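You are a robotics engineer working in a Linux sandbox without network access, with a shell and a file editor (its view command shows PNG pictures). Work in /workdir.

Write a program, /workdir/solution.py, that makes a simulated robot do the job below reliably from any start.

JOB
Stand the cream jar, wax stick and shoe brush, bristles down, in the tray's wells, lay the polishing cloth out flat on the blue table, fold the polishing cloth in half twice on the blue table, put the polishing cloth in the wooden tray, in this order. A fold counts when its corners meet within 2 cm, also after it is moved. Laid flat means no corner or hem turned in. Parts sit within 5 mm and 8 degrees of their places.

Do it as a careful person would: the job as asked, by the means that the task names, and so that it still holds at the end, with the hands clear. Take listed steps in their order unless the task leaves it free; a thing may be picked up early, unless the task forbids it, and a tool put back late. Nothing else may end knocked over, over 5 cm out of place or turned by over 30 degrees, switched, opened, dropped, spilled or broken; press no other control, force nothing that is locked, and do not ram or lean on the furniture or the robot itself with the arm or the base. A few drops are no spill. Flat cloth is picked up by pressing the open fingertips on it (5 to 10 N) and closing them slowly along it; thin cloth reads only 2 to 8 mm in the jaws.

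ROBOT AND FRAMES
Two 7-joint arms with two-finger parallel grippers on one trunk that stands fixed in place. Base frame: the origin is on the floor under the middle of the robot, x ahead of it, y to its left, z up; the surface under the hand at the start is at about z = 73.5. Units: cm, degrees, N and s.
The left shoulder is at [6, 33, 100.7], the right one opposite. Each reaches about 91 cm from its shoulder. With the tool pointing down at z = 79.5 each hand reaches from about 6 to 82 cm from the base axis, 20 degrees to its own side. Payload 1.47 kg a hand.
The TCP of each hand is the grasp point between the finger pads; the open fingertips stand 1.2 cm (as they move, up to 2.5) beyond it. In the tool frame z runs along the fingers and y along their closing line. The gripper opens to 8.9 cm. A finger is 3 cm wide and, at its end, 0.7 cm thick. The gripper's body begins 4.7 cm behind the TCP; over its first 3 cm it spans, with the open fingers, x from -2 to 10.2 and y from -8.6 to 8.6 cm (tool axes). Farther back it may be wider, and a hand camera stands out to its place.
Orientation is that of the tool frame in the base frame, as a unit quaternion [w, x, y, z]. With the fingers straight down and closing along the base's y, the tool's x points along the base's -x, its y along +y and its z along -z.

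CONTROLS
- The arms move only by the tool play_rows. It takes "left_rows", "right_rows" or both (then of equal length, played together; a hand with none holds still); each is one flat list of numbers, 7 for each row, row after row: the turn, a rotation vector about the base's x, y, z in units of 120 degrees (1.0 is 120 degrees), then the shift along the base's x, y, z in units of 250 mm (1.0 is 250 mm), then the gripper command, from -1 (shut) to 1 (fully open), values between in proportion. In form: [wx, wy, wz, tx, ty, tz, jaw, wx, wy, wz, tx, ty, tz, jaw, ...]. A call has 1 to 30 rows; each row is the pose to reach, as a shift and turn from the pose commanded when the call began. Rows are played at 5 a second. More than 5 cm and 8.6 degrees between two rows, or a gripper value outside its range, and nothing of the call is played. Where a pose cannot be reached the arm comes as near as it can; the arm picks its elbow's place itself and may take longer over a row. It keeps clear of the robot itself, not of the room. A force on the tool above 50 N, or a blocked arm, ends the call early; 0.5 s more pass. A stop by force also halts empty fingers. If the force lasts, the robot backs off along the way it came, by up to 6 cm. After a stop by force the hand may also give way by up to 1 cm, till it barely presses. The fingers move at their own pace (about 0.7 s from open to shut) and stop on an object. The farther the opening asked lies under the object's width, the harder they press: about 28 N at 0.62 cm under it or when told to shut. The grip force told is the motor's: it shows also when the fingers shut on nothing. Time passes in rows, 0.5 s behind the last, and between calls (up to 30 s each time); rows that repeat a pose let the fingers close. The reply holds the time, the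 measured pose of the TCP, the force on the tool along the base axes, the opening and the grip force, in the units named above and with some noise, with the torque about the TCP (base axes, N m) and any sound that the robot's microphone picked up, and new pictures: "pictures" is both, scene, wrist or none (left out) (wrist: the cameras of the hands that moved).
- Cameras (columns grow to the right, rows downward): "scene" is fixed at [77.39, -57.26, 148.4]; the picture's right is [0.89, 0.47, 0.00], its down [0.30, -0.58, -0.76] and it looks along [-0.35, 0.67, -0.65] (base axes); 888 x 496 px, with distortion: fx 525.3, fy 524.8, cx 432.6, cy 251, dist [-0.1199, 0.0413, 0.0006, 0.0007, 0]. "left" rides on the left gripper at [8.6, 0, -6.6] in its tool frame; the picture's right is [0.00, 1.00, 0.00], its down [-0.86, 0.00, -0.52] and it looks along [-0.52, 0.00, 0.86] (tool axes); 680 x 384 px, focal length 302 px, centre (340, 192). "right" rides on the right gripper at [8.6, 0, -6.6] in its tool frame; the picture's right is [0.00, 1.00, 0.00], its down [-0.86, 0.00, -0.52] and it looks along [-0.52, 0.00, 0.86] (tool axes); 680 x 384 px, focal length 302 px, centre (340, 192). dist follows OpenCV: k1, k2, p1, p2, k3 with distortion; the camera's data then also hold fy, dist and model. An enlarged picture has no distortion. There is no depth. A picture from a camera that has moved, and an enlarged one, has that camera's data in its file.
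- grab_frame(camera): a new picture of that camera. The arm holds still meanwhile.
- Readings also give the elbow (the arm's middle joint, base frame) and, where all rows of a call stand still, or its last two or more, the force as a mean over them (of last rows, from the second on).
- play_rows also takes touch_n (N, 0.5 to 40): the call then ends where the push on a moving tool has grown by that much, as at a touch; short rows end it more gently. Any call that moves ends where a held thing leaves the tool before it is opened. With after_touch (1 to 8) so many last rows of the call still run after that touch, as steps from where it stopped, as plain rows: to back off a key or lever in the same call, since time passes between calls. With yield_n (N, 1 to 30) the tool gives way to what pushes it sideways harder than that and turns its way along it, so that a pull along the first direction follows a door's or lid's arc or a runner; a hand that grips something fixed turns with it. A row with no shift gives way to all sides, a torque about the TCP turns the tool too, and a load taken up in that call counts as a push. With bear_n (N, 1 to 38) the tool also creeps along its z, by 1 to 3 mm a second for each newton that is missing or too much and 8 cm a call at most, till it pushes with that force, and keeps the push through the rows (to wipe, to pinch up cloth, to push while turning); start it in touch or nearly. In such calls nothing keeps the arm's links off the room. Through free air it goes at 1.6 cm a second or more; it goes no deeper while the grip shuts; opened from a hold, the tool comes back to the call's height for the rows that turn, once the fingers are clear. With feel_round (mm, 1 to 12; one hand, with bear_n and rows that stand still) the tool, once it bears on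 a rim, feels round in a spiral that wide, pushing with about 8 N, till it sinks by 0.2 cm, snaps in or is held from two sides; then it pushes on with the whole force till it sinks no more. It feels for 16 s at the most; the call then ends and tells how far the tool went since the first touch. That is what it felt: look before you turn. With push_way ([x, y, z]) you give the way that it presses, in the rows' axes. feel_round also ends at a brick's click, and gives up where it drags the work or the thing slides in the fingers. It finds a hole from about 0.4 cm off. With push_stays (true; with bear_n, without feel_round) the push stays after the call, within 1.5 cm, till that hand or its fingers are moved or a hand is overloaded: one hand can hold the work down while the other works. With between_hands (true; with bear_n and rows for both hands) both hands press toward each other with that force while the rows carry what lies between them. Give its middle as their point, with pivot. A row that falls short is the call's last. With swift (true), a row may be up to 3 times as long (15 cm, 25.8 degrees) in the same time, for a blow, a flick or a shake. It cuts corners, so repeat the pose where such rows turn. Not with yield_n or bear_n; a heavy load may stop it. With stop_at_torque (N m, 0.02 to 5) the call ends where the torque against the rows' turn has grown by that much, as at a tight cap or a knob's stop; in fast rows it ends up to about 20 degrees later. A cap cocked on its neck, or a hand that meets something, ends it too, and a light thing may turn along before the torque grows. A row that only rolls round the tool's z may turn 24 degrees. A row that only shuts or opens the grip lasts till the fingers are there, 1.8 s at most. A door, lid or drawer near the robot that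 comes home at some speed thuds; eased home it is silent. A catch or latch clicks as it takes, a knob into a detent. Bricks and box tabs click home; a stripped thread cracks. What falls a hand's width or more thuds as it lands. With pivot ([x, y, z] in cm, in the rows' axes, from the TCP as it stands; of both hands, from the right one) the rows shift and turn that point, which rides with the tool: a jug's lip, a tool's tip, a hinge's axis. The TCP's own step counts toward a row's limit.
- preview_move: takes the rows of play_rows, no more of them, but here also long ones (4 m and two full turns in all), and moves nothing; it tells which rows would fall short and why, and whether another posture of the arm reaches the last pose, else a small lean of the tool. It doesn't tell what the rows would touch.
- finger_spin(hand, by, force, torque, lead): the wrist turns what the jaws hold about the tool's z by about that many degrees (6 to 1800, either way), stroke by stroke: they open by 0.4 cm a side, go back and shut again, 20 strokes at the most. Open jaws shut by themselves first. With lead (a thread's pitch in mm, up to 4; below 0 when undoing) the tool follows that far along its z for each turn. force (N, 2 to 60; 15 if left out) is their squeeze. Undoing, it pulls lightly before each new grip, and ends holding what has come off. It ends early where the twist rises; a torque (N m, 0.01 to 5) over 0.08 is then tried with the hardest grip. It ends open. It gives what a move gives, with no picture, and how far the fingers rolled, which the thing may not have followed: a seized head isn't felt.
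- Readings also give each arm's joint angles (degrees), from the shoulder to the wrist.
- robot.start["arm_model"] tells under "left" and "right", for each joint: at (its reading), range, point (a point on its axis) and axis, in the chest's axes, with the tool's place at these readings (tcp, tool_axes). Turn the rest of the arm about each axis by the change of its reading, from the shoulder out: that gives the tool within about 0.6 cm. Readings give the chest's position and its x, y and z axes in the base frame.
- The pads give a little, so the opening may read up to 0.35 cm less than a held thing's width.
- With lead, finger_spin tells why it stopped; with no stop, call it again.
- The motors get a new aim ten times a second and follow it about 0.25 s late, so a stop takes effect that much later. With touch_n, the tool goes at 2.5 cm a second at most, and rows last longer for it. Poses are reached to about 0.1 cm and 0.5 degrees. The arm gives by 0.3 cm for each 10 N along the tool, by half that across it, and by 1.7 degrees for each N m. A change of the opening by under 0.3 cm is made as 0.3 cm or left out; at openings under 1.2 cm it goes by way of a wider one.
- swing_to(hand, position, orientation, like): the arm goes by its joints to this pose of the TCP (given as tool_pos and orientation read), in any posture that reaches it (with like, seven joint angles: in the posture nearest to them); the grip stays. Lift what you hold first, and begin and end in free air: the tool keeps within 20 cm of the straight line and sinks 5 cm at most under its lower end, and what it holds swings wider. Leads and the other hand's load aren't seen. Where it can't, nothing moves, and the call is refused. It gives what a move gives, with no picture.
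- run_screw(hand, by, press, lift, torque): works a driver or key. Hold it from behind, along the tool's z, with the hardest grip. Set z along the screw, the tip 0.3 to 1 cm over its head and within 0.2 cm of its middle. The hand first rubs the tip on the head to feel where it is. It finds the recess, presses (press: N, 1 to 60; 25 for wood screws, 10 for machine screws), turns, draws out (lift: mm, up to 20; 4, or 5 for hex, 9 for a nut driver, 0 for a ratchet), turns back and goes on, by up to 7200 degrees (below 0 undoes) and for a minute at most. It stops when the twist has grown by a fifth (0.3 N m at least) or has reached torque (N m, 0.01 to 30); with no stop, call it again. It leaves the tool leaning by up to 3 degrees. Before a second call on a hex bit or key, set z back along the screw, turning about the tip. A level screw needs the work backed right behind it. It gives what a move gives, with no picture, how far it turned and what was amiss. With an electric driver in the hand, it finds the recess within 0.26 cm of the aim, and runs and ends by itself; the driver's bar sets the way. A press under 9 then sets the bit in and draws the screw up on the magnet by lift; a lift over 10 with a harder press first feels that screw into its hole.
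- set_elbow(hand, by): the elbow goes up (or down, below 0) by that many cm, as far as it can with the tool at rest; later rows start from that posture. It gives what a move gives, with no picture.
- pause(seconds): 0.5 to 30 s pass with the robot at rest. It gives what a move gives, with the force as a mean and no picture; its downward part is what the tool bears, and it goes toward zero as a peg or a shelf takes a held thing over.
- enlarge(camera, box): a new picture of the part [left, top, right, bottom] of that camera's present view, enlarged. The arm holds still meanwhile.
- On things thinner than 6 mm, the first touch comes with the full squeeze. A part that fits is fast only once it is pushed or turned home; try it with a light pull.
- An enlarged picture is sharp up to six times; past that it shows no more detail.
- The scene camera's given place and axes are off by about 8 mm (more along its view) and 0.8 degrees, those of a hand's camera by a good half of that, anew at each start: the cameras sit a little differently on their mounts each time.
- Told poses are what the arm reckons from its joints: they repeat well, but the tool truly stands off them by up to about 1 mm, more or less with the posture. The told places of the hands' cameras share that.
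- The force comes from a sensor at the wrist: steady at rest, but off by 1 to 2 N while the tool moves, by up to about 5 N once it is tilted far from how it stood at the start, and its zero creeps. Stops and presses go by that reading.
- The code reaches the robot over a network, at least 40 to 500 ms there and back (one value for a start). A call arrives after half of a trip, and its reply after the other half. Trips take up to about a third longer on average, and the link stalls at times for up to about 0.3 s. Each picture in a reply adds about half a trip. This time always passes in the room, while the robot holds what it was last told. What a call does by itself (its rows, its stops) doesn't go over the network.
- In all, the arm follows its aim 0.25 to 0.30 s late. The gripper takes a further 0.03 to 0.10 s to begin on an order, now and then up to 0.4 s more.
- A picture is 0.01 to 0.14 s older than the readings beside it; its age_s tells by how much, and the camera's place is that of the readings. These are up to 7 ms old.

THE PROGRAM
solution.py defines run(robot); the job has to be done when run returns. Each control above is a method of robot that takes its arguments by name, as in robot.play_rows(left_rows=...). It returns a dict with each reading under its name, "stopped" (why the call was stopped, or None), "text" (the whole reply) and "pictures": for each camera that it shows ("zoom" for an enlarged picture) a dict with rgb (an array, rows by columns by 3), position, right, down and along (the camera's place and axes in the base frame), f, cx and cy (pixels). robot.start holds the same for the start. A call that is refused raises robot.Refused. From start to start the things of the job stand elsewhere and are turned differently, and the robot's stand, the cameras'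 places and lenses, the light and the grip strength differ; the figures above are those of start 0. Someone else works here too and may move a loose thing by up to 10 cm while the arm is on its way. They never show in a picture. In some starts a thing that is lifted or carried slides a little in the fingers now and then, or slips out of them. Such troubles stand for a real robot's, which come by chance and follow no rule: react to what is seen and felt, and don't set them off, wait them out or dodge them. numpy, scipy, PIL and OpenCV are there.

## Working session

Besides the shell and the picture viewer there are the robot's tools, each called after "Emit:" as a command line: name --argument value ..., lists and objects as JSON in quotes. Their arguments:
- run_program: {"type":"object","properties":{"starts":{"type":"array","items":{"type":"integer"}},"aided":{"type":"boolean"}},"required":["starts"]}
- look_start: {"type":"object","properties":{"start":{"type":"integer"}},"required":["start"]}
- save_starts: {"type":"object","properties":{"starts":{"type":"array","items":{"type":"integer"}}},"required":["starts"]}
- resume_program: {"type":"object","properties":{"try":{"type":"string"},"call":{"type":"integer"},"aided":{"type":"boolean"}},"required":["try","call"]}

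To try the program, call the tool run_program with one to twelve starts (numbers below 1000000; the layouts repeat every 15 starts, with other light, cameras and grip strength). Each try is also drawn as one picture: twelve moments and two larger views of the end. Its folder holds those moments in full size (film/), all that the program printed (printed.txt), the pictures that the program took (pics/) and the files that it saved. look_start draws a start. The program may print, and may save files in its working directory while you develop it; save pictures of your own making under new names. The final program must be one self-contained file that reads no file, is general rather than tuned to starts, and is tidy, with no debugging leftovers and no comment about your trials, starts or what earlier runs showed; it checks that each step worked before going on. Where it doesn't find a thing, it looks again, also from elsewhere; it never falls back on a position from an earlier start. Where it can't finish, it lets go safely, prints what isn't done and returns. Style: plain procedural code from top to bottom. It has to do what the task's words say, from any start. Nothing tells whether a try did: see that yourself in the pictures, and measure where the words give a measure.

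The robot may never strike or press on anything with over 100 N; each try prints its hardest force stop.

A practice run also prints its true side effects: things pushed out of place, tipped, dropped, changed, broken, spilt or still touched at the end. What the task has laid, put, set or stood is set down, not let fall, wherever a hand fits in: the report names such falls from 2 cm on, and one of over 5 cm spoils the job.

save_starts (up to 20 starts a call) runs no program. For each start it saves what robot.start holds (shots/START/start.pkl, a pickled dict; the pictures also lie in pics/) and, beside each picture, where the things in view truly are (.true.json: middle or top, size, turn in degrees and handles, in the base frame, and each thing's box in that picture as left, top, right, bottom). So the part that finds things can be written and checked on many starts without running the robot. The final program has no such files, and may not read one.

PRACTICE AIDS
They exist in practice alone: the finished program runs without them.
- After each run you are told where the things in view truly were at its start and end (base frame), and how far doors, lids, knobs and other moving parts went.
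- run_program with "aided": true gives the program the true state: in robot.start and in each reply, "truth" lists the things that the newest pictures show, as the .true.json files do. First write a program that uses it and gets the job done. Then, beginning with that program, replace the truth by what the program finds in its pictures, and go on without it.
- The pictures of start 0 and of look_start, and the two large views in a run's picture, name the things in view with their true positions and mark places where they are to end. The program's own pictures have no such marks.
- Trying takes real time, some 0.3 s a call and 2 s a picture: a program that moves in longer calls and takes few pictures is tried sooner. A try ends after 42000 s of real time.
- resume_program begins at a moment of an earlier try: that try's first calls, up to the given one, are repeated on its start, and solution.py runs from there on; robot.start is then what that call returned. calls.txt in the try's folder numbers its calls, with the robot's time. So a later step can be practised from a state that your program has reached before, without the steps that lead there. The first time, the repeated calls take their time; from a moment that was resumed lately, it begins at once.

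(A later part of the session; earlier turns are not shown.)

```bash
cd /workdir && cat src/a_core.py src/y_main.py
```

```text
"""Stand the jar, wax stick and brush in the tray; spread, fold and stow the cloth.

Lengths are in cm and angles in degrees, in the robot's base frame.  A hand pose is
(position, heading of the tool's x axis, lean), where the lean is a horizontal vector
that tells which way and by how many degrees the fingers point off the vertical.
"""
import re
from itertools import islice, product

import cv2
import numpy as np
from scipy import ndimage
from scipy.optimize import least_squares
from scipy.spatial.distance import cdist
from scipy.spatial.transform import Rotation
import time, pickle  #DBG
np.set_printoptions(precision=2, suppress=True, linewidth=200)  #DBG

HANDS = ("left", "right")
OTHER = {"left": "right", "right": "left"}
SIDE = {"left": 1.0, "right": -1.0}
SHOULDER = {"left": np.array([6.0, 33.0, 100.7]), "right": np.array([6.0, -33.0, 100.7])}
ARM_LENGTH, WRIST_BACK, WRIST_ASIDE = 64.9, 24.7, 7.6
FULL_OPEN, PINCH_WIDTH = 8.89, 4.0
CAMERA_IN_TOOL = np.array([8.6, 0.0, -6.6])
CAMERA_PITCH = 31.0
UP = np.array([0.0, 0.0, 1.0])

TRAY_SIZE, TRAY_HEIGHT, TRAY_FLOOR = (27.0, 20.0), 2.6, 0.6
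BAY_MIDDLE, BAY_SIZE = np.array([-3.5, 0.0]), 18.8
WELLS = {"cream jar": np.array([9.75, -3.05]), "wax stick": np.array([9.75, -7.8]),
         "shoe brush": np.array([9.75, 4.75])}
CLOTH_SIZE = 30.0

S = {}
LOG = [None]  #DBG
def note(*a):  #DBG
    if LOG[0] is None: LOG[0] = open('log.txt', 'w'); LOG.append(time.time())  #DBG
    print('[%.0f/%.0f #%d]' % (S.get('now', {}).get('t', 0), time.time() - LOG[1], S.get('calls', 0)), *[round(float(x), 2) if isinstance(x, (float, np.floating)) else x for x in a], file=LOG[0], flush=True)  #DBG
def tr(name, key=None):  #DBG
    for t in S.get('truth', []):  #DBG
        if t['name'] == name and (key is None or key in t): return t if key is None else t[key]  #DBG


# ---------------------------------------------------------------- geometry

def unit(v):
    v = np.asarray(v, float)
    return v / np.maximum(np.linalg.norm(v, axis=-1, keepdims=True), 1e-9)


def length(v):
    return np.linalg.norm(v, axis=-1)


def way(angle):
    return np.array([np.cos(np.radians(angle)), np.sin(np.radians(angle))])


def angle_of(v):
    return float(np.degrees(np.arctan2(v[1], v[0])))


def nearest_turn(angle, to, period=360.0):
    return angle + period * round((to - angle) / period)


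def at_height(xy, height):
    """The point at this height over the table."""
    return np.array([xy[0], xy[1], S["z"] + height])


def about(axis, angle):
    return Rotation.from_rotvec(np.radians(angle) * np.asarray(axis, float)).as_matrix()


def rectangle(middle, size):
    return np.asarray(middle) + np.array([[-1, -1], [1, -1], [1, 1], [-1, 1]]) * np.asarray(size) / 2


def circle(middle, radius, count=24):
    return np.asarray(middle) + radius * way(np.arange(count) * 360 / count).T


def lathe(*rings):
    return np.vstack([np.c_[circle((0, 0), radius, 20), np.full(20, z)] for radius, z in rings])


def tool_axes(heading, lean):
    leaning = Rotation.from_rotvec(np.radians([lean[1], -lean[0], 0.0])).as_matrix()
    return leaning @ about(UP, heading) @ np.diag([1.0, -1.0, -1.0])


def heading_and_lean(axes, near):
    z = axes[:, 2]
    lean = unit(z[:2]) * np.degrees(np.arctan2(length(z[:2]), -z[2]))
    x = Rotation.from_rotvec(np.radians([-lean[1], lean[0], 0.0])).apply(axes[:, 0])
    return nearest_turn(angle_of(x), near), lean


def pose(position, heading, lean=(0.0, 0.0)):
    return np.array(position, float), float(heading), np.array(lean, float)


def shifted(hand_pose, by):
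    return pose(hand_pose[0] + by, hand_pose[1], hand_pose[2])


def tip_length(opening):
    """How far the fingertips stand beyond the TCP."""
    return float(np.interp(opening, [0, 1.5, 3, 5, 7, 8.9], [2.45, 2.5, 2.47, 2.3, 1.87, 1.25]))


def outward(hand, point):
    return angle_of(np.asarray(point)[:2] - SHOULDER[hand][:2])


def spare_reach(hand, hand_pose):
    """How much arm length is left at this pose; below zero it is out of reach."""
    position, heading, lean = hand_pose
    if abs(heading - outward(hand, position)) > 158:
        return -99.0
    z = tool_axes(heading, lean)[:, 2]
    arm = position - WRIST_BACK * z - SHOULDER[hand]
    along = arm @ z
    return ARM_LENGTH - np.hypot(along, length(arm - along * z) - WRIST_ASIDE)


def reaching(hand, position, heading, lean=(0.0, 0.0), spare=1.0):
    """This pose, with the fingers leaning outward as far as is needed to reach it."""
    for extra in range(0, 60, 2):
        candidate = pose(position, heading, np.array(lean) + extra * way(outward(hand, position)))
        if spare_reach(hand, candidate) >= spare:
            break
    return candidate


# ---------------------------------------------------------------- room for the hand

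def finger_points(width):
    tip = tip_length(width)
    return np.array([[x, side * (width / 2 + y), tip - back] for side in (-1, 1) for x in (-1.5, 0, 1.5)
                     for back, thick in ((0, 0.7), (1.5, 1.1), (3, 1.5), (5, 2.2)) for y in (0, thick)])


def body_points(width):
    knuckles = [[x, y * (width / 2 + 4.2), -4.7] for x in (-2, 2) for y in (-1, -0.6, 0, 0.6, 1)]
    camera = [[x, y, z] for x in (6, 8, 10.2) for y in (-4.7, -2.3, 0, 2.3, 4.7) for z in (-4.7, -8)]
    return np.vstack([knuckles, camera, lathe((5.6, -8.0), (5.6, -15.0), (5.6, -25.0))[::2]])


def in_base(points, hand_pose):
    return hand_pose[0] + points @ tool_axes(*hand_pose[1:]).T


def hand_points(hand_pose, width=PINCH_WIDTH):
    return in_base(np.vstack([finger_points(width), body_points(width)]), hand_pose)


def intrusions(points):
    """How deep each point is in the space kept for things behind, left of and right of the table."""
    x, y, height = points[:, 0], points[:, 1], points[:, 2] - S["z"]
    (_, right), (far, left) = S["table"]
    return np.array([np.minimum(x - far, 2.0 * (height - 18.5)),
                     np.minimum(y - left - 5.5, 8.0 + 1.5 * np.maximum(x - far + 26.0, 0.0) - height),
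                     np.minimum(right - 4.0 - y, 14.0 - height)])


def kept_clear(hand_pose, width):
    """This pose, pushed back toward the table as far as the hand intrudes on the surroundings."""
    if S["table"] is None:
        return hand_pose
    behind, left, right = np.maximum(intrusions(in_base(body_points(width), hand_pose)).max(1), 0.0)
    return shifted(hand_pose, [-behind, right - left, 0.0])


# ---------------------------------------------------------------- motion

def tcp(hand):
    return np.array(S["now"][hand + "_tool_pos"], float)


def axes_now(hand):
    w, x, y, z = S["now"][hand + "_orientation"]
    return Rotation.from_quat([x, y, z, w]).as_matrix()


def pose_now(hand):
    roll = SIDE[hand] * S["now"][hand + "_joint angles"][6]
    return pose(tcp(hand), *heading_and_lean(axes_now(hand), outward(hand, tcp(hand)) + roll))


def opening(hand):
    return float(S["now"][hand + "_grip_width"])


def force(hand):
    return np.array(S["now"][hand + "_ft_force"], float)


def jaw_command(width):
    return float(np.clip(2 * width / FULL_OPEN - 1, -1, 1))


def play(rows, **options):
    """Play rows for one or both hands; tells whether the call was stopped early."""
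    flat = {hand + "_rows": [float(v) for row in own for v in row] for hand, own in rows.items()}
    S["now"] = S["robot"].play_rows(pictures="none", **flat, **options)
    S['calls'] = S.get('calls', 0) + 1; S['truth'] = S['now'].get('truth', [])  #DBG
    for l in S['now']['text'].split('\n'):  #DBG
        if not l.startswith(('t:', 'left_', 'right_', 'chest')) and 'joints allow' not in l and 'as much as was asked' not in l and 'stops so far' not in l: note('   !!', l[:230])  #DBG
    return bool(S["now"]["stopped"])


def spaced(paths, step):
    """The hands' paths with poses put in between, in step with each other and near enough to be rows."""
    track = {hand: [pose_now(hand)] for hand in paths}
    for leg in zip(*paths.values()):
        starts = [own[-1] for own in track.values()]
        count = max(max(length(b[0] - a[0]) / step, np.hypot(b[1] - a[1], length(b[2] - a[2])) / 7.8)
                    for a, b in zip(starts, leg))
        count = max(1, int(np.ceil(count - 1e-6)))
        for own, a, b in zip(track.values(), starts, leg):
            own += [tuple(u + (v - u) * (i + 1) / count for u, v in zip(a, b)) for i in range(count)]
    return track


def rows_to(hand, poses, widths=None):
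    """The rows that take this hand from where it is through these poses and openings."""
    origin, back = tcp(hand), axes_now(hand).T
    widths = [S["width"][hand]] * len(poses) if widths is None else widths
    return [[*Rotation.from_matrix(tool_axes(heading, lean) @ back).as_rotvec(degrees=True) / 120,
             *(position - origin) / 25, jaw_command(width)] for (position, heading, lean), width in zip(poses, widths)]


def reachable(paths):
    """Whether the arms can follow these paths together."""
    rows = {hand + "_rows": np.ravel(rows_to(hand, poses)).tolist() for hand, poses in paths.items()}
    try:
        text = S["robot"].preview_move(**rows)["text"]
    except S["robot"].Refused:
        note('preview refused')  #DBG
        return False
    if "fall short" in text: note('preview', text[:150].replace('\n', ' '))  #DBG
    return "fall short" not in text


def move(paths, step=4.0, widths=None, settle=1, **options):
    """Take each hand through its list of poses, in step; tells whether it was stopped."""
    S["width"].update(widths or {})
    ahead = {hand: [kept_clear(own, S["width"][hand]) for own in poses[1:] + poses[-1:] * settle]
             for hand, poses in spaced(paths, step).items()}
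    shortfalls = 0
    while all(ahead.values()):
        track = spaced(ahead, min(step + 0.5, 4.9))
        if play({hand: rows_to(hand, poses[1:31]) for hand, poses in track.items()}, **options):
            return True
        short = re.search(r"out of reach.*?row (\d+)", S["now"]["text"])
        shortfalls += short is not None
        if shortfalls > 3 or "the other arm" in S["now"]["text"]:
            return True
        ahead = {hand: poses[31 if short is None else int(short[1]) + 1:] for hand, poses in track.items()}
    return False


def unwind(hand):
    """Bring the elbow back over the line from shoulder to wrist if the arm has wound up; the tool stays."""
    like = [-SIDE[hand] * outward(hand, tcp(hand)), -10.0, 0.0, 124.0, 0.0, 35.0, 25.0]
    for _ in range(2):
        if -45 < S["now"][hand + "_joint angles"][2] < {"left": 40, "right": 12}[hand]:
            return
        note('unwind', hand, S["now"][hand + "_joint angles"])  #DBG
        try:
            S["now"] = S["robot"].swing_to(hand=hand, position=tcp(hand).tolist(), like=like,
                                           orientation=S["now"][hand + "_orientation"])
            return
        except S["robot"].Refused:
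            note('unwind refused')  #DBG
            S["now"] = S["robot"].set_elbow(hand=hand, by=20.0)


def go(hand, *poses, width=None, **options):
    return move({hand: list(poses)}, widths=None if width is None else {hand: width}, **options)


def set_jaws(widths, rows=1, wait=2, **options):
    """Open or shut the fingers over so many rows, with the hands at rest."""
    ramp = {hand: np.linspace(opening(hand), width, rows + 1)[1:] for hand, width in widths.items()}
    S["width"].update(widths)
    return play({hand: [[0] * 6 + [jaw_command(w)] for w in [*own, *[own[-1]] * wait]]
                 for hand, own in ramp.items()}, **options)


def touch_down(hand, depth, push=3.0, step=0.3):
    """Lower the hand by at most this depth; tells whether it met something."""
    return go(hand, shifted(pose_now(hand), -depth * UP), step=step, settle=0, touch_n=push)


def parked(hand):
    return pose([36.0, SIDE[hand] * 47.0 - 5.0, S["z"] + 32.0], SIDE[hand] * 10.0)


def raised(hand, height):
    """The present pose, lifted to at least this height over the table."""
    position, heading, lean = pose_now(hand)
    return reaching(hand, at_height(position, max(height, position[2] - S["z"])), heading, lean, spare=0.3)


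def park(*hands):
    hands = [hand for hand in hands if length(tcp(hand) - parked(hand)[0]) > 2]
    if hands:
        move({hand: [raised(hand, 18.0), parked(hand)] for hand in hands}, step=4.8, settle=0)


def approach(hand, target, height):
    """A path to this pose that keeps at this height over the table on its way."""
    over = reaching(hand, at_height(target[0], max(height, target[0][2] - S["z"])), *target[1:], spare=0.3)
    return [raised(hand, height), over, target]


def travel(targets, widths=None, height=14.0):
    """Bring empty hands to these poses, keeping above the things on the table."""
    return move({hand: approach(hand, target, height) for hand, target in targets.items()}, step=4.8, widths=widths)


# ---------------------------------------------------------------- the job

STEPS = [f"stand the {name} in its well" for name in THINGS] + [
    "lay the cloth out flat", "fold the cloth in half twice", "put the cloth in the tray"]


def begin(robot):
    S.update(robot=robot, now=robot.start, z=73.5, width=dict.fromkeys(HANDS, FULL_OPEN), table=None, done=0,
             drawn=0, frames={}, stood=[], touched=set(), misses=[], pinched={}, doubtful=[], alarm=np.zeros(2))


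def fold_twice(line, leeway):
    """Fold the flat cloth in half twice; gives its outline if that worked, else None."""
    for _ in range(3):
        first_fold(line)
        line = see_cloth()
        if not is_folded(line, 0):
            break
    taken = is_neat(line, 1, leeway) and take_end(line, 1)
    line = see_cloth() if taken and second_fold(*taken) else None
    return line if is_neat(line, 2, leeway) else None


def put_in_tray(line, leeway):
    """Turn the folded cloth's open end to the table's edge and stow it; tells whether it lies folded in the bay."""
    taken = take_end(line, 2, forward=180.0)
    line = see_cloth() if taken and stow(taken[1]) else None
    return is_neat(line, 2, leeway) and over_bay(line, 0.3).mean() > 0.95


def do_steps():
    """Do the steps in their order, counting those that hold; a cloth that goes wrong is laid out anew."""
    for name in THINGS:
        if not stand_in_well(name):
            return
        S["stood"].append(name)
        S["done"] += 1
    pickle.dump({k: v for k, v in S.items() if k not in ('robot', 'now', 'pictures')}, open('state.pkl', 'wb'))  #DBG
    for leeway in (2.05, 2.15, 2.25, 2.35, 2.45):
        note('ROUND')  #DBG
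        S["done"] = len(THINGS)
        line = spread_cloth()
        if line is None:
            return
        S["done"] += 1
        line = fold_twice(line, leeway)
        if line is not None:
            S["done"] += 1
            if put_in_tray(line, leeway + 0.3):
                S["done"] += 1
                note('DONE', dists())  #DBG
                return


def set_down_what_is_held():
    for hand in HANDS:
        if S["now"][hand + "_grip_force"] > 5.0 and opening(hand) > EMPTY:
            touch_down(hand, tcp(hand)[2] - S["z"], step=0.5)
            let_go(hand)


def run(robot):
    begin(robot)
    try:
        if any(survey(attempt) for attempt in range(3)):
            do_steps()
    except robot.Refused as refusal:
        print("A call was refused:", refusal)
        set_down_what_is_held()
    park(*HANDS)
    print('t', S['now']['t'])  #DBG
    for step in STEPS[S["done"]:]:
        print("Not done:", step)
```

```bash
cd /workdir && cat src/b_vision.py | sed -n '1,420p'
```

```text
# ---------------------------------------------------------------- cameras

def take_picture(hand):
    """A picture from a hand's camera, with what is needed to measure in it."""
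    reply = S["robot"].grab_frame(camera=hand)
    S['calls'] = S.get('calls', 0) + 1; S['truth'] = reply.get('truth', [])  #DBG
    return prepare(reply["pictures"][hand], hand, opening(hand))


def prepare(raw, hand, width):
    rgb = np.ascontiguousarray(raw["rgb"])
    picture = {"hand": hand, "width": width, "rgb": rgb, "f": raw["f"],
               "centre": np.array([raw["cx"], raw["cy"]]) - 0.5,
               "told_place": np.array(raw["position"], float),
               "told_axes": np.array([raw["right"], raw["down"], raw["along"]], float)}
    picture["log"] = np.log(cv2.GaussianBlur(rgb.astype(np.float32), (0, 0), 0.8) + 12)
    picture["clear"] = ~finger_mask(picture)
    picture['n'] = S.get('calls', 0)  #DBG
    return picture


def camera_of(picture, mount=None):
    """The camera's place and axes, corrected for how it sits on its mount."""
    mount = S["mount"][picture["hand"]] if mount is None else mount
    turn = Rotation.from_rotvec(np.radians(mount[3:])).as_matrix()
    return picture["told_place"] + mount[:3] @ picture["told_axes"], turn @ picture["told_axes"]


def project(picture, points, mount=None):
    place, axes = camera_of(picture, mount)
    seen = (np.asarray(points) - place) @ axes.T
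    return seen[..., :2] / np.maximum(seen[..., 2:], 0.1) * picture["f"] + picture["centre"]


def on_level(picture, pixels, height):
    """Where the rays through these pixels meet the level at this height over the table."""
    place, axes = camera_of(picture)
    flat = (np.asarray(pixels, float) - picture["centre"]) / picture["f"]
    rays = flat @ axes[:2] + axes[2]
    return place + rays * (S["z"] + height - place[2]) / np.minimum(rays[..., 2:], -0.05)


def sample(image, pixels):
    """The image's values at these pixels; zero outside it."""
    grid = np.asarray(pixels, np.float32).reshape(-1, pixels.shape[-2], 2)
    values = cv2.remap(np.asarray(image, np.float32), grid, None, cv2.INTER_LINEAR)
    return values.reshape(pixels.shape[:-1] + image.shape[2:])


def hull_mask(picture, points, grow=0):
    mask = np.zeros(picture["rgb"].shape[:2], np.uint8)
    pixels = np.clip(project(picture, points), -3000, 3000)
    cv2.fillConvexPoly(mask, cv2.convexHull(np.round(pixels).astype(np.int32)), 1)
    return (cv2.dilate(mask, np.ones((2 * grow + 1,) * 2, np.uint8)) if grow else mask) > 0


def finger_mask(picture):
    """The pixels that the camera's own fingers may cover."""
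    right, down, along = picture["told_axes"]
    sin, cos = np.sin(np.radians(CAMERA_PITCH)), np.cos(np.radians(CAMERA_PITCH))
    axes = np.array([-cos * down - sin * along, right, cos * along - sin * down])
    half, tip = picture["width"] / 2, tip_length(picture["width"])
    mask = np.zeros(picture["rgb"].shape[:2], bool)
    for side in (-1, 1):
        finger = np.array([[x, side * (half + y), tip - back] for x in (-1.5, 1.45)
                           for back, thick in ((0.1, 0.6), (1.5, 1.1), (5.0, 1.9), (6.2, 2.6)) for y in (0, thick)])
        mask |= hull_mask(picture, picture["told_place"] + (finger - CAMERA_IN_TOOL) @ axes,
                          grow=4 if S["mount"][picture["hand"]].any() else 16)
    return mask


def view_pose(xy, height, heading=0.0, slant=0.0):
    """The pose whose camera looks at this spot from this height, slanting back by so much."""
    lean = (CAMERA_PITCH - slant) * way(heading)
    place = at_height(np.asarray(xy[:2]) + height * np.tan(np.radians(slant)) * way(heading), height)
    return pose(place - tool_axes(heading, lean) @ CAMERA_IN_TOOL, heading, lean)


def hues(picture):
    """Per pixel: how much redder than green, and how much greener than blue."""
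    log = picture["log"]
    return log[..., 0] - log[..., 1], log[..., 1] - log[..., 2]


def measure_cast(picture):
    """The camera's colour cast, from how the lit blue table looks in it."""
    warm, yellow = hues(picture)
    blue = picture["clear"] & (warm < -0.07) & (yellow < 0.12)
    if blue.sum() < 3000:
        return np.zeros(2)
    lit = blue & (picture["log"][..., 2] >= np.percentile(picture["log"][..., 2][blue], 60))
    return (np.array([np.median(warm[lit]), np.median(yellow[lit])]) - [-0.23, -0.12]) * [0.4, 0.9]


def colours(picture):
    """Masks of the blue table, the yellow cloth, red, wood and pale things."""
    if "blue" not in picture:
        cast = S["cast"][picture["hand"]]
        warm, yellow = (hue - part for hue, part in zip(hues(picture), cast))
        clear = picture["clear"]
        picture["blue"] = clear & (warm < -0.035) & (yellow < 0.25)
        picture["red"] = clear & (warm > 0.12) & (warm - yellow > 0.2)
        picture["cloth"] = clear & (yellow > 0.45 + 0.45 * np.maximum(warm, 0))
        picture["glaring"] = clear & (picture["log"][..., 1] > 5.35) & (warm < 0.09)
        picture["not blue"] = clear & ((yellow > 0.24) | (picture["log"][..., 0] > 5.3) & (warm + yellow > 0.03))
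        rest = clear & ~picture["blue"] & ~picture["cloth"] & ~picture["red"]
        picture["pale"] = rest & (warm < 0.13) & (yellow < 0.36) & (picture["log"][..., 1] > 4.2)
        picture["wood"] = rest & (warm > 0.04) & (yellow > 0.14)
    return picture


def find_edges(picture, points, tangents, reach):
    """Look across a model's edge for the picture's edge: its pixels, normals and strength."""
    pixels = project(picture, points)
    along = unit(project(picture, points + 0.05 * tangents) - pixels)
    normals = along[:, ::-1] * [1, -1]
    steps = np.arange(-reach - 1.0, reach + 1.01, 0.5)
    lines = pixels[:, None] + normals[:, None] * steps[:, None]
    profile = sum(sample(picture["log"], lines + k * along[:, None]) for k in (-1.5, 0, 1.5)) / 3
    slope = np.diff(np.exp(profile / 2), axis=1)
    grey = slope.mean(2, keepdims=True)
    slope = np.hypot(grey[..., 0], 1.5 * length(slope - grey))
    middles = (steps[1:] + steps[:-1]) / 2
    peaks = (slope[:, 1:-1] >= slope[:, :-2]) & (slope[:, 1:-1] >= slope[:, 2:])
    best = np.argmax(peaks * slope[:, 1:-1] * np.exp(-0.7 * (middles[1:-1] / reach) ** 2), axis=1) + 1
    before, peak, after = (slope[np.arange(len(best)), best + k] for k in (-1, 0, 1))
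    offset = middles[best] + 0.25 * np.clip((after - before) / np.maximum(2 * peak - before - after, 1e-6), -1, 1)
    seen = sample(picture["clear"], lines).min(1) > 0.99
    strength = np.clip((peak - 0.04) / 0.12, 0, 1) * peaks.any(1)
    return pixels + normals * offset[:, None], normals, np.where(seen, strength, -1.0)


# ---------------------------------------------------------------- table and tray

def outline(corners, spacing):
    """Points along a closed polygon, with its direction at each."""
    points, tangents = [], []
    for a, b in zip(corners, np.roll(corners, -1, 0)):
        count = max(1, int(round(length(b - a) / spacing)))
        points += [a + (b - a) * (i + 0.5) / count for i in range(count)]
        tangents += [unit(b - a)] * count
    return np.array(points), np.array(tangents)


def tray_rims():
    rims = [outline(rectangle((0, 0), TRAY_SIZE), 1.0), outline(rectangle(BAY_MIDDLE, (BAY_SIZE,) * 2), 1.0),
            outline(rectangle(WELLS["shoe brush"], (3.8, 8.9)), 0.5),
            outline(circle(WELLS["cream jar"], 2.37), 1.0), outline(circle(WELLS["wax stick"], 1.27, 16), 1.0)]
    return [np.pad(np.vstack(part), ((0, 0), (0, 1))) for part in zip(*rims)]


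def on_tray(points, height=TRAY_HEIGHT, tray=None):
    """Base coordinates of points that are given along the tray's own axes."""
    x, y, turn = S["tray"] if tray is None else tray
    points = np.asarray(points, float)[..., :2]
    return points @ about(UP, turn).T[:2] + [x, y, S["z"] + height]


def map_points(low, high, cell, height):
    xs, ys = np.arange(low[0], high[0], cell), np.arange(low[1], high[1], cell)
    return np.stack(np.broadcast_arrays(xs[:, None], ys[None], S["z"] + height), -1)


def search_tray(pictures):
    """The tray's rough place and turn: where its rims meet the most edges."""
    cell = 0.25
    grid = map_points((25, -55), (95, 55), cell, TRAY_HEIGHT)
    slopes, seen = 0.0, 0.0
    for picture in pictures:
        pixels = project(picture, grid)
        clear = ndimage.minimum_filter(sample(picture["clear"], pixels), 7) > 0.99
        level = cv2.GaussianBlur(sample(picture["log"][..., 0], pixels), (0, 0), 1.0)
        slope = np.stack(np.gradient(level), -1)
        slopes = slopes + slope / np.hypot(length(slope), 0.04)[..., None] * clear[..., None]
        seen = seen + clear
    slopes = slopes / np.maximum(seen, 1)[..., None]
    points, tangents = tray_rims()
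    outside = np.abs(points[:, :2] / TRAY_SIZE).max(1) > 0.499
    best = (-np.inf, None)
    for turn in np.arange(-180, 180, 2.0):
        spin = about(UP, turn)[:2, :2]
        cells = np.round(points[:, :2] @ spin.T / cell).astype(int) + 70
        normals = (tangents[:, [1, 0]] * [1, -1]) @ spin.T * np.where(outside, -1, 1)[:, None]
        kernel = np.zeros((141, 141, 2), np.float32)
        np.add.at(kernel, tuple(cells.T), normals)
        score = sum(cv2.filter2D(slopes[..., k].astype(np.float32), -1, kernel[..., k],
                                 borderType=cv2.BORDER_CONSTANT) for k in (0, 1))
        if score.max() > best[0]:
            best = (score.max(), [*grid[np.unravel_index(score.argmax(), score.shape)][:2], turn])
    note('search_tray', best[0] / len(points), np.array(best[1]))  #DBG
    return np.array(best[1])


def fit_tray(pictures, tray, calibrate=False, reaches=(6, 4, 2.5, 2)):
    """Refine the tray's place, and the cameras' mounts if asked; also tells the share that fits."""
    points, tangents = tray_rims()
    hands = sorted({picture["hand"] for picture in pictures}) if calibrate else []
    start = np.concatenate([tray, *[S["mount"][hand] for hand in hands]])
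    values = start.copy()

    def misfit(trial):
        mounts = {hand: trial[3 + 6 * i:9 + 6 * i] for i, hand in enumerate(hands)}
        rims = on_tray(points, tray=trial[:3])
        errors = [((project(picture, rims, mounts.get(picture["hand"])) - found) * normals).sum(1)
                  * np.maximum(strength, 0) for picture, (found, normals, strength) in zip(pictures, edges)]
        return np.concatenate([*errors, 0.1 * (trial[:3] - start[:3]), trial[3:]])

    for reach in reaches:
        rims, turned = on_tray(points, tray=values[:3]), tangents @ about(UP, values[2]).T
        edges = [find_edges(picture, rims, turned, reach) for picture in pictures]
        values = least_squares(misfit, values, loss="cauchy", f_scale=reach / 4, max_nfev=12).x
        S["mount"].update({hand: values[3 + 6 * i:9 + 6 * i] for i, hand in enumerate(hands)})
    strength = np.concatenate([edge[2] for edge in edges])
    fits = (np.abs(misfit(values)[:len(strength)]) < 1.0) & (strength > 0.5)
    return values[:3], fits.sum() / max((strength >= 0).sum(), 40)


def calibrate_camera(hand, pictures):
    """Find how a camera sits on its mount, from pictures of the tray that are ordered from far to near."""
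    fits = []
    for shift in [np.zeros(2), *circle((0, 0), 0.6, 6), *circle((0, 0), 1.1, 8)]:
        S["mount"][hand] = np.append(shift, np.zeros(4))
        tray, _ = fit_tray(pictures[:-1], S["tray"], calibrate=True, reaches=(14, 10, 6, 4))
        fits.append((fit_tray(pictures, tray, calibrate=True, reaches=(12, 8, 5, 3, 2))[1], S["mount"][hand]))
        if fits[-1][0] > 0.87:
            break
    note('calibrated', hand, [round(float(f[0]), 2) for f in fits])  #DBG
    S["mount"][hand] = max(fits, key=lambda fit: fit[0])[1]


def measure_table(pictures):
    """The blue table's lowest and highest x and y."""
    grid = map_points((20, -70), (105, 70), 0.4, 0.0)
    blue = np.any([sample(colours(picture)["blue"], project(picture, grid)) > 0.5 for picture in pictures], 0)
    labels, count = ndimage.label(ndimage.binary_opening(blue, iterations=2))
    if not count:
        return None
    spots = grid[labels == np.argmax(np.bincount(labels[labels > 0]))][:, :2]
    return np.percentile(spots, [0.1, 99.9], axis=0) + [[-0.2], [0.2]]


def edge_near(picture, x, ys):
    """The x of the edge that runs along these ys near this x, at the height of the table."""
    for reach in (18, 5):
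        points = np.stack(np.broadcast_arrays(x, ys, S["z"]), -1)
        found, _, strength = find_edges(picture, points, np.array([0.0, 1.0, 0.0]), reach)
        spots = on_level(picture, found[strength > 0.5], 0.0)
        x = np.median(spots[:, 0]) if len(spots) > len(ys) / 4 else x
    note('edge', x, len(spots), len(ys))  #DBG
    return x


# ---------------------------------------------------------------- finding the three things
# A thing's frame is (middle of its foot, its axes).

def rounded_block(size, radius, low, high):
    corners = rectangle((0, 0), np.array(size) - 2 * radius)
    return np.vstack([lathe((0.4 * radius, low), (radius, low + 0.6 * radius), (radius, high - radius),
                            (0.75 * radius, high - 0.3 * radius), (0.1 * radius, high))[::2] + [*corner, 0]
                      for corner in corners])


# The convex parts of each thing, from the top down; the colour is that of the part named by "tinted".
THINGS = {
    "cream jar": {"width": 4.4, "span": 4.4, "height": 4.0, "grip": 3.1, "colour": "pale", "tinted": 0,
                  "parts": [lathe((2.25, 3.95)), lathe((2.2, 0.0), (2.25, 3.95))]},
    "wax stick": {"width": 2.2, "span": 2.2, "height": 5.8, "grip": 3.0, "colour": "red", "tinted": 1,
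                  "parts": [lathe((0.93, 3.9), (0.93, 5.2), (0.58, 5.8)), lathe((1.1, 0.0), (1.1, 3.9))]},
    "shoe brush": {"width": 3.4, "span": 8.5, "height": 3.5, "grip": 2.8, "colour": "wood", "tinted": 0,
                   "parts": [rounded_block((8.5, 3.43), 0.6, 1.7, 3.5),
                             np.vstack([np.c_[rectangle((0, 0), (7.9, 2.9)), [z] * 4] for z in (0.0, 1.7)])]},
}


def placed(points, frame):
    return frame[0] + np.asarray(points) @ frame[1].T


def middle_of(name, frame):
    return placed(UP * THINGS[name]["height"] / 2, frame)


def tilt_of(frame):
    return float(np.degrees(np.arccos(np.clip(frame[1][2, 2], -1, 1))))


def tipped(name, middle, heading, tilt):
    """The frame of the thing with its middle here, tipped by so much about its x axis, which has this heading."""
    axes = about(UP, heading) @ about((1, 0, 0), tilt)
    return middle - axes[:, 2] * THINGS[name]["height"] / 2, axes


def silhouette(picture, points, count=48):
    """Points along the outline of a convex body as this picture shows it, with directions."""
    order = cv2.convexHull(project(picture, points).astype(np.float32), returnPoints=False)[:, 0]
    corners = points[np.append(order, order[0])]
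    run = np.append(0, np.cumsum(length(np.diff(project(picture, corners), axis=0))))
    marks = (np.arange(count) + 0.5) * run[-1] / count
    side = np.clip(np.searchsorted(run, marks) - 1, 0, len(order) - 1)
    share = ((marks - run[side]) / np.maximum(run[side + 1] - run[side], 1e-6))[:, None]
    return corners[side] * (1 - share) + corners[side + 1] * share, unit(corners[side + 1] - corners[side])


def appearance(name, picture, frame, hidden=0.0):
    """The thing's visible edges, as points and directions, and the pixels of each of its two parts."""
    bodies = [placed(np.maximum(part, [-9, -9, hidden]), frame) for part in THINGS[name]["parts"]]
    covered, edges, masks = np.zeros_like(picture["clear"]), [], [None, None]
    for k in (0, 1) if (picture["told_place"] - middle_of(name, frame)) @ frame[1][:, 2] > 0 else (1, 0):
        points, tangents = silhouette(picture, bodies[k])
        edges.append(np.c_[points, tangents][sample(covered, project(picture, points)) < 0.5])
        masks[k] = hull_mask(picture, bodies[k]) & ~covered & picture["clear"]
        covered |= hull_mask(picture, bodies[k], grow=1)
    return *np.hsplit(np.vstack(edges), 2), masks


def agreement(name, picture, frame, hidden=0.0, colourless=0.15):
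    """How well the picture shows the thing at this frame, by edges all round it and by colour: 0 to 1."""
    points, tangents, masks = appearance(name, picture, frame, hidden)
    middle, pixels, tinted = middle_of(name, frame), project(picture, points), masks[THINGS[name]["tinted"]]
    tolerance = max(1.4, 0.08 * picture["f"] / length(middle - picture["told_place"]))
    found, _, strength = find_edges(picture, points, tangents, tolerance + 1)
    fits = (length(found - pixels) < tolerance) & (strength > 0.4)
    sectors = np.floor(np.arctan2(*(pixels - pixels.mean(0)).T) * 4 / np.pi) % 8
    shares = sorted(fits[own].mean() for own in [(sectors == k) & (strength >= 0) for k in range(8)] if own.sum() > 1)
    if len(shares) < 3:
        return 0.0
    coloured = colours(picture)[THINGS[name]["colour"]][tinted].sum() / max(tinted.sum(), 10)
    return (np.mean(shares) + np.mean(shares[:(len(shares) + 1) // 3])) / 2 * min(1.0, colourless + coloured / 0.5)


def fit_thing(name, pictures, frame, shifts, turns=(), slack=0.8, hidden=0.0):
    """Move a thing's frame along and about these axes till its outline fits; also tells how well."""
    shifts, turns = np.reshape(shifts, (-1, 3)), np.reshape(turns, (-1, 3))
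    middle = middle_of(name, frame)

    def moved(values):
        turn = Rotation.from_rotvec(values[len(shifts):] @ turns / 4).as_matrix()
        return middle + values[:len(shifts)] @ shifts + turn @ (frame[0] - middle), turn @ frame[1]

    def misfit(values):
        trial = moved(values)
        return np.concatenate([((project(picture, placed(own, trial)) - found) * normals).sum(1)
                               * np.maximum(strength, 0)
                               for picture, own, found, normals, strength in edges] + [0.6 * values])

    values = np.zeros(len(shifts) + len(turns))
    scale = max(picture["f"] / length(middle - picture["told_place"]) for picture in pictures)
    for reach in np.maximum(np.array([1, 0.7, 0.4, 0.2, 0.1]) * slack * scale, 2.0):
        current, edges = moved(values), []
        for picture in pictures:
            points, tangents, _ = appearance(name, picture, current, hidden)
            edges.append((picture, (points - current[0]) @ current[1], *find_edges(picture, points, tangents, reach)))
        values = least_squares(misfit, values, loss="cauchy", f_scale=reach / 4, max_nfev=6).x
    return moved(values), np.mean([agreement(name, picture, moved(values), hidden) for picture in pictures])


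def fit_resting(name, pictures, frame, slacks=(0.3, 0.9), hidden=0.0):
    """Slide and turn the thing on what it rests on till its outline fits; also tells how well."""
    turns = [UP] * (name == "shoe brush" or tilt_of(frame) > 5) + [frame[1][:, 0]] * (5 < tilt_of(frame) < 75)
    return max((fit_thing(name, pictures, frame, np.eye(3)[:2], turns, slack, hidden) for slack in slacks),
               key=lambda fit: fit[1])


def over_tray(points, margin=0.0, middle=(0.0, 0.0), size=TRAY_SIZE):
    local = (np.asarray(points)[..., :2] - S["tray"][:2]) @ about(UP, S["tray"][2])[:2, :2]
    return (np.abs(local - middle) < np.array(size) / 2 + margin).all(-1)


def over_bay(points, margin=0.0):
    return over_tray(points, margin, BAY_MIDDLE, BAY_SIZE)


def over_table(points, margin=0.0):
    xy = np.asarray(points)[..., :2]
    return ((xy > S["table"][0] - margin) & (xy < S["table"][1] + margin)).all(-1)


def ground(points):
    """The height over the table of the top on which a thing rests at these points."""
    return np.where(over_bay(points), TRAY_FLOOR, TRAY_HEIGHT * over_tray(points, 0.5))


def red_spots(picture, height):
    """Where the largest red patches over the table are, if they lie at this height."""
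    _, _, stats, middles = cv2.connectedComponentsWithStats(colours(picture)["red"].astype(np.uint8))
    spots = [on_level(picture, middles[i], height) for i in np.argsort(-stats[1:, 4]) + 1 if stats[i, 4] >= 8]
    return [spot for spot in spots if over_table(spot, np.array([0, 4]))][:6]


def standing_guesses(name, picture, level):
    """Frames at which the thing may stand on a top of this level, by its colour and the outline of its own top."""
    thing, cell = THINGS[name], 0.2
    if name == "wax stick":
        return [(at_height(spot, level), np.eye(3)) for spot in red_spots(picture, level + 1.8) if ground(spot) == level]
    grid = map_points(S["table"][0] - 10, S["table"][1] + 10, cell, level + thing["height"] - 0.2)
    pixels = project(picture, grid)
    down, across = np.gradient(cv2.GaussianBlur(sample(picture["log"], pixels), (0, 0), 0.8), axis=(0, 1))
    tensor = np.stack([(down * down).sum(-1), (down * across).sum(-1), (across * across).sum(-1)], -1)
    tensor = (tensor / (tensor[..., :1] + tensor[..., 2:] + 0.006)).astype(np.float32)
    inside = sample(colours(picture)[thing["colour"]], pixels)
    top = circle((0, 0), 2.2, 40) if name == "cream jar" else rectangle((0, 0), (8.4, 3.3))
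    scores, turns = [], np.arange(0, 180, 6.0 if name == "shoe brush" else 180.0)
    for turn in turns:
        corners = top @ about(UP, turn)[:2, :2].T
        points, tangents = outline(corners, 0.3)
        rim, body = np.zeros((51, 51, 3), np.float32), np.zeros((51, 51), np.float32)
        np.add.at(rim, tuple(np.round(points / cell).astype(int).T + 25),
                  np.c_[tangents[:, 1] ** 2, -2 * tangents[:, 0] * tangents[:, 1], tangents[:, 0] ** 2])
        cv2.fillConvexPoly(body, np.round(0.8 * corners[:, ::-1] / cell).astype(np.int32) + 25, 1.0)
        edge = sum(cv2.filter2D(tensor[..., k], -1, rim[..., k]) for k in range(3)) / len(points)
        scores.append(edge * cv2.filter2D(inside, -1, body / body.sum()))
    score = np.max(scores, 0) * (over_table(grid, np.array([-1, 5])) & (ground(grid) == level))
    peaks = np.argwhere((score == ndimage.maximum_filter(score, 15)) & (score > 0.2))
    peaks = sorted(map(tuple, peaks), key=lambda peak: -score[peak])[:3]
    return [(at_height(grid[peak], level), about(UP, turns[np.argmax([s[peak] for s in scores])])) for peak in peaks]


def fallen_guesses(name, picture):
```

```bash
cd /workdir && grep -h "in well" runs/*/log.txt | awk '{ $1="";$2=""; print }' | sed 's/\[[^]]*\]//' | awk '{print $3,$4,$5,$6,$7,$8,$9}' | sort | awk '{k=$1" "$2; q=$3; x=$4; gsub(/[\[,]/,"",x); z=$6; gsub(/[\],]/,"",z); print k,q,x,z,$7}' | awk '{ok=($4>60.5&&$4<63.2)?"in":"OUT"; a[$1" "$2" "ok]=a[$1" "$2" "ok]" "$3} END{for(k in a) print k":"a[k]}' | cut -c1-900; grep -B1 -A3 "left the tool" runs/08[5-7]*/log.txt | grep -E "in well|left the tool" | cut -c1-170 | head -30; ls runs/087_start75/pics | sed -n '30,45p'
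```

```text
shoe brush in: 0.27 0.47 0.6 0.6 0.62 0.65 0.65 0.67 0.67 0.67 0.68 0.68 0.69 0.7 0.7 0.7 0.71 0.72 0.72 0.72 0.73 0.73 0.75 0.75 0.76 0.76 0.77 0.77 0.77 0.77 0.77 0.77 0.77 0.78 0.78 0.78 0.79 0.8 0.8 0.8 0.81 0.81 0.81 0.81 0.81 0.81 0.81 0.81 0.82 0.82 0.83 0.83 0.83 0.83 0.83 0.84 0.84 0.86 0.86 0.86 0.86 0.86 0.87 0.87 0.87 0.87 0.89 0.89 0.89 0.9 0.91 0.91 0.91 0.91 0.92 0.94 0.94 0.94 0.95 0.97 0.97 0.97 0.97 0.97 0.97 1.0 1.0 1.0 1.0 1.0 1.0 1.0 1.0 1.0 1.0 1.0 1.0
wax stick OUT: 0.04 0.05 0.05 0.87
cream jar in: 0.2 0.57 0.65 0.68 0.69 0.69 0.69 0.71 0.71 0.71 0.73 0.74 0.74 0.74 0.74 0.74 0.74 0.77 0.77 0.78 0.78 0.78 0.79 0.79 0.79 0.79 0.79 0.8 0.8 0.81 0.81 0.81 0.82 0.82 0.82 0.82 0.82 0.82 0.83 0.83 0.83 0.83 0.83 0.83 0.84 0.84 0.84 0.85 0.85 0.87 0.87 0.87 0.87 0.87 0.87 0.88 0.88 0.88 0.88 0.88 0.89 0.89 0.89 0.9 0.9 0.9 0.9 0.9 0.9 0.9 0.9 0.9 0.9 0.9 0.9 0.92 0.92 0.92 0.92 0.93 0.93 0.94 0.94 0.95 0.95 0.95 0.95 0.95 0.95 0.95 0.95 0.95 0.97 0.97 0.97 0.97 0.97
cream jar OUT: 0.04 0.11 0.2 0.24
wax stick in: 0.31 0.45 0.46 0.47 0.47 0.49 0.5 0.5 0.52 0.52 0.52 0.53 0.54 0.54 0.55 0.55 0.57 0.57 0.57 0.57 0.58 0.58 0.58 0.6 0.6 0.61 0.61 0.62 0.62 0.62 0.63 0.64 0.64 0.65 0.66 0.68 0.68 0.68 0.69 0.69 0.69 0.69 0.69 0.69 0.69 0.69 0.7 0.74 0.75 0.75 0.77 0.77 0.77 0.78 0.78 0.79 0.8 0.81 0.81 0.82 0.82 0.82 0.83 0.83 0.83 0.84 0.84 0.85 0.85 0.85 0.85 0.85 0.85 0.85 0.86 0.86 0.86 0.86 0.86 0.86 0.87 0.87 0.87 0.87 0.88 0.88 0.89 0.9 0.9 0.9 0.91 0.94
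shoe brush OUT: 0.0 0.27 0.74
runs/086_start61/log.txt:[75/71 #31]    !! stopped in row 7 (left hand): the held thing left the tool; the commanded pose is now the measured one
runs/086_start61/log.txt-[79/76 #34] in well cream jar [ 0.12 -0.19  0.  ] 0.11 [69.3, 20.2, 75.5] 0
runs/086_start61/log.txt:[149/190 #66]    !! stopped in row 13 (left hand): the held thing left the tool; the commanded pose is now the measured one
runs/086_start61/log.txt-[153/195 #69] in well wax stick [-0.04 -0.17  0.  ] 0.05 [50.7, 1.5, 74.6] 90
runs/086_start65/log.txt:[72/57 #31]    !! stopped in row 1 (left hand): the held thing left the tool; the commanded pose is now the measured one
runs/086_start65/log.txt:[139/138 #65]    !! stopped in row 6 (left hand): the held thing left the tool; the commanded pose is now the measured one
runs/086_start67/log.txt:[537/1605 #213]    !! stopped in row 4 (right hand): the held thing left the tool; the commanded pose is now the measured one
runs/086_start73/log.txt:[174/185 #83]    !! stopped in row 8 (left hand): the held thing left the tool; the commanded pose is now the measured one
runs/086_start73/log.txt-[178/189 #86] in well shoe brush [-0.15 -0.22  0.  ] 0.27 [62.9, 25.5, 77.8] 0
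runs/086_start81/log.txt:[691/1787 #265]    !! stopped in row 4 (right hand): the held thing left the tool; the commanded pose is now the measured one
runs/087_start75/log.txt:[153/152 #77]    !! stopped in row 5 (left hand): the held thing left the tool; the commanded pose is now the measured one
runs/087_start75/log.txt-[156/157 #80] in well shoe brush [-0.13  0.18  0.  ] 0.74 [70.1, 24.2, 75.2] 84
runs/087_start79/log.txt:[853/2486 #377]    !! stopped in row 4 (right hand): the held thing left the tool; the commanded pose is now the measured one
runs/087_start80/log.txt:[110/100 #50]    !! stopped in row 7 (left hand): the held thing left the tool; the commanded pose is now the measured one
runs/087_start82/log.txt:[649/1635 #256]    !! stopped in row 4 (right hand): the held thing left the tool; the commanded pose is now the measured one
runs/087_start88/log.txt:[837/2794 #388]    !! stopped in row 4 (right hand): the held thing left the tool; the commanded pose is now the measured one
040_left.png
041_right.json
041_right.png
045_left.json
045_left.png
048_left.json
048_left.png
051_left.json
051_left.png
055_left.json
055_left.png
062_left.json
062_left.png
066_left.json
066_left.png
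067_right.json
```

```bash
cd /workdir && sed -n '420,520p' src/b_vision.py; grep -n "grab_frame" runs/087_start75/calls.txt | sed -n '22,36p' | cut -c1-100; ls runs/087_start75/pics/*.png | sed -n '22,34p'; grep -l "in well wax stick .* 0.87 \[[^6]" runs/*/log.txt;  grep "in well wax stick .* 0.87 " runs/*/log.txt | cut -c1-150
```

```text
def fallen_guesses(name, picture):
    """Frames at which the thing may have come to rest after it slipped out of the fingers."""
    guesses = [guess for level in (0.0, TRAY_FLOOR, TRAY_HEIGHT) for guess in standing_guesses(name, picture, level)
               if length(guess[0] - on_tray(WELLS[name])) > 0.8]
    headings = range(0, 360, 30)
    if name == "cream jar":
        guesses += [tipped(name, foot + 2.2 * UP, heading, 90.0) for foot, _ in guesses for heading in headings[:6]]
        guesses += [tipped(name, on_tray(WELLS[name], 3.4), heading, 42.0) for heading in headings]
    if name == "wax stick":
        guesses += [tipped(name, at_height(spot[:2] + way(heading - 90.0), ground(spot) + 1.1), heading, 90.0)
                    for spot in red_spots(picture, 1.1)[:2] for heading in headings]
    return guesses


def rolled_as_seen(name, picture, frame):
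    """The brush's frame, rolled about its length till its back is where the picture is yellower than its bristles."""
    woody = np.clip(hues(picture)[1] - S["cast"][picture["hand"]][1] - 0.27, -0.08, 0.08) * colours(picture)["wood"]
    rolls = [fit_resting(name, [picture], tipped(name, middle_of(name, frame), angle_of(frame[1][:, 0]), tilt))[0]
             for tilt in (0, 87, -87, 180)]
    parts = [appearance(name, picture, roll)[2] for roll in rolls]
    return rolls[np.argmax([woody[back].sum() - woody[bristles].sum() for back, bristles in parts])]


def ended_as_seen(name, picture, frame):
    """The lying jar's frame, turned end for end if its yellowish label is seen where its white lid should be."""
    ends = [frame, tipped(name, middle_of(name, frame), angle_of(frame[1][:, 0]) + 180.0, 90.0)]
    band = np.array([[*2.2 * way(angle), z] for angle in range(40, 141, 5) for z in np.arange(0.7, 1.5, 0.1)])
    return max(ends, key=lambda own: sample(hues(picture)[1], project(picture, placed(band, own))).mean())


def in_view(picture, point, margin=15):
    pixel = project(picture, point)
    size = np.array(picture["clear"].shape[::-1])
    return bool((pixel > margin).all() and (pixel < size - margin).all()
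                and picture["clear"][int(pixel[1]), int(pixel[0])])


def search_thing(name, pictures, least=0.25):
    """The frame of the thing where these pictures show it best, and where it was not missed before; or None."""
    found, fallen = [], name in S["touched"]
    for picture in pictures:
        for guess in fallen_guesses(name, picture) if fallen else standing_guesses(name, picture, 0.0):
            frame, quality = fit_resting(name, [picture], guess)
            if fallen and name == "shoe brush":
                frame, quality = fit_resting(name, [picture], rolled_as_seen(name, picture, frame), [0.3])
            others = [other for other in pictures if other is not picture and in_view(other, middle_of(name, frame))]
            if others and quality > 0.3:
                quality = 0.6 * quality + 0.4 * fit_resting(name, others, frame, [0.5])[1]
            misses = sum(length(spot - frame[0]) < 2.5 for spot in S["misses"])
            found += [(frame, quality * 0.8 ** ~over_table(frame[0], 0.5) * 0.4 ** misses)] if quality > least else []
    note('search', name, *[(middle_of(name, f), round(tilt_of(f)), round(angle_of(f[1][:, 2])), round(float(q), 2)) for f, q in sorted(found, key=lambda f: -f[1])[:4]])  #DBG
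    return max(found, key=lambda fit: fit[1], default=[None])[0]
57:57 109.5 s grab_frame
60:60 115.5 s grab_frame
63:63 120.7 s grab_frame
68:68 128.9 s grab_frame
70:70 133.1 s grab_frame
71:71 133.2 s grab_frame
74:74 142.8 s grab_frame
76:76 144.6 s grab_frame
79:79 150.1 s grab_frame
84:84 156.6 s grab_frame
86:86 161.8 s grab_frame
87:87 161.9 s grab_frame
91:91 168.6 s grab_frame
104:104 206.5 s grab_frame
105:105 206.7 s grab_frame
runs/087_start75/pics/066_left.png
runs/087_start75/pics/067_right.png
runs/087_start75/pics/071_left.png
runs/087_start75/pics/073_left.png
runs/087_start75/pics/077_left.png
runs/087_start75/pics/081_left.png
runs/087_start75/pics/087_left.png
runs/087_start75/pics/089_left.png
runs/087_start75/pics/090_right.png
runs/087_start75/pics/094_left.png
runs/087_start75/pics/096_left.png
runs/087_start75/pics/100_left.png
runs/087_start75/pics/106_left.png
runs/062_start18/log.txt:[123/102 #55] in well wax stick [-0.02 -0.1   0.  ] 0.87 [61.8, 2.1, 77.0] 0
runs/070_start7/log.txt:[374/352 #159] in well wax stick [-0.1  -0.05  0.  ] 0.87 [60.3, 9.7, 77.0] 0
runs/080_start33/log.txt:[160/210 #78] in well wax stick [-0.   -0.09  0.  ] 0.87 [61.8, 2.1, 77.0] 0
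runs/082_start51/log.txt:[211/253 #81] in well wax stick [ 0.07 -0.11  0.  ] 0.87 [61.8, 12.1, 77.0] 0
runs/086_start60/log.txt:[126/128 #57] in well wax stick [ 0.01 -0.12  0.  ] 0.87 [61.8, 12.1, 77.0] 0
```

View /workdir/runs/087_start75/pics/087_left.png

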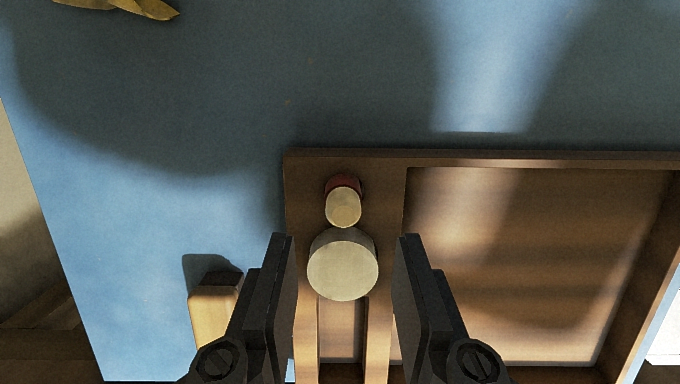

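```bash
cd /workdir && grep -n "tray \|!!" runs/087_start89/log.txt | cut -c1-160 | head -40; cat x_head.py; cat t_k.py | head -50
```

```text
3:[26/16 #9] search_tray 0.6 [52.   25.75  0.  ]
9:[59/45 #22] tray [51.93 24.93  0.2 ] 0.93
20:[84/71 #33] tray [51.92 24.96  0.12] 0.73
23:[98/87 #41] tray [51.95 24.94  0.22] 0.91
33:[123/113 #52] tray [51.87 25.01  0.16] 0.91
37:[139/130 #60] tray [51.93 24.92  0.13] 0.88
46:[161/153 #71] tray [51.94 24.93 -0.05] 0.75
60:[219/282 #95] tray [51.93 25.    0.14] 0.83
69:[272/492 #114] tray [51.18 25.67  2.7 ] 0.58
70:[272/494 #114] search_tray 0.31 [51.  26.5  2. ]
71:[272/494 #114] tray anew [51.09 26.33  3.17] 0.77
191:[756/1973 #306] tray [51.17 26.26  3.06] 0.75
199:[785/2038 #316] tray [51.14 26.29  3.15] 0.85
def resume(robot, run):
    begin(robot)
    S.update(pickle.load(open('/workdir/runs/%s/state.pkl' % run, 'rb')))
    S['now'] = robot.pause(seconds=0.5); S['calls'] = 0; S['pinched'] = {}; S['doubtful'] = []
    S['width'] = {h: (opening(h) if opening(h) > 1 else 0.0) for h in HANDS}
from t_ov import *
import glob
def load(f):
    d=pickle.load(open(f,'rb')); S.update(d['S'])
    d['pictures']=[prepare(dict(rgb=p['rgb'],f=p['f'],cx=p['centre'][0]+.5,cy=p['centre'][1]+.5,position=p['told_place'],right=p['told_axes'][0],down=p['told_axes'][1],along=p['told_axes'][2]),p['hand'],p['width']) for p in d['pictures']]
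    return d
if __name__=='__main__':
  ims=[];labs=[]
  for n in ('shoe brush','cream jar','wax stick'):
    for f in sorted(glob.glob('runs/069_*/d*_fall.pkl')):
        d=load(f)
        if d['name']!=n or 'centre' not in d['truth'] or d['truth']['centre'][2]<70: continue
        c=np.array(d['truth']['centre'])
        ims.append(crop(d['pictures'][0],c,c[None],span=13,size=170)); labs.append(f[9:16]+' %d'%d['truth']['tilt'])
  mont(ims,8,'tmp/a.png',1,labs)
  print(d['truth'])
```

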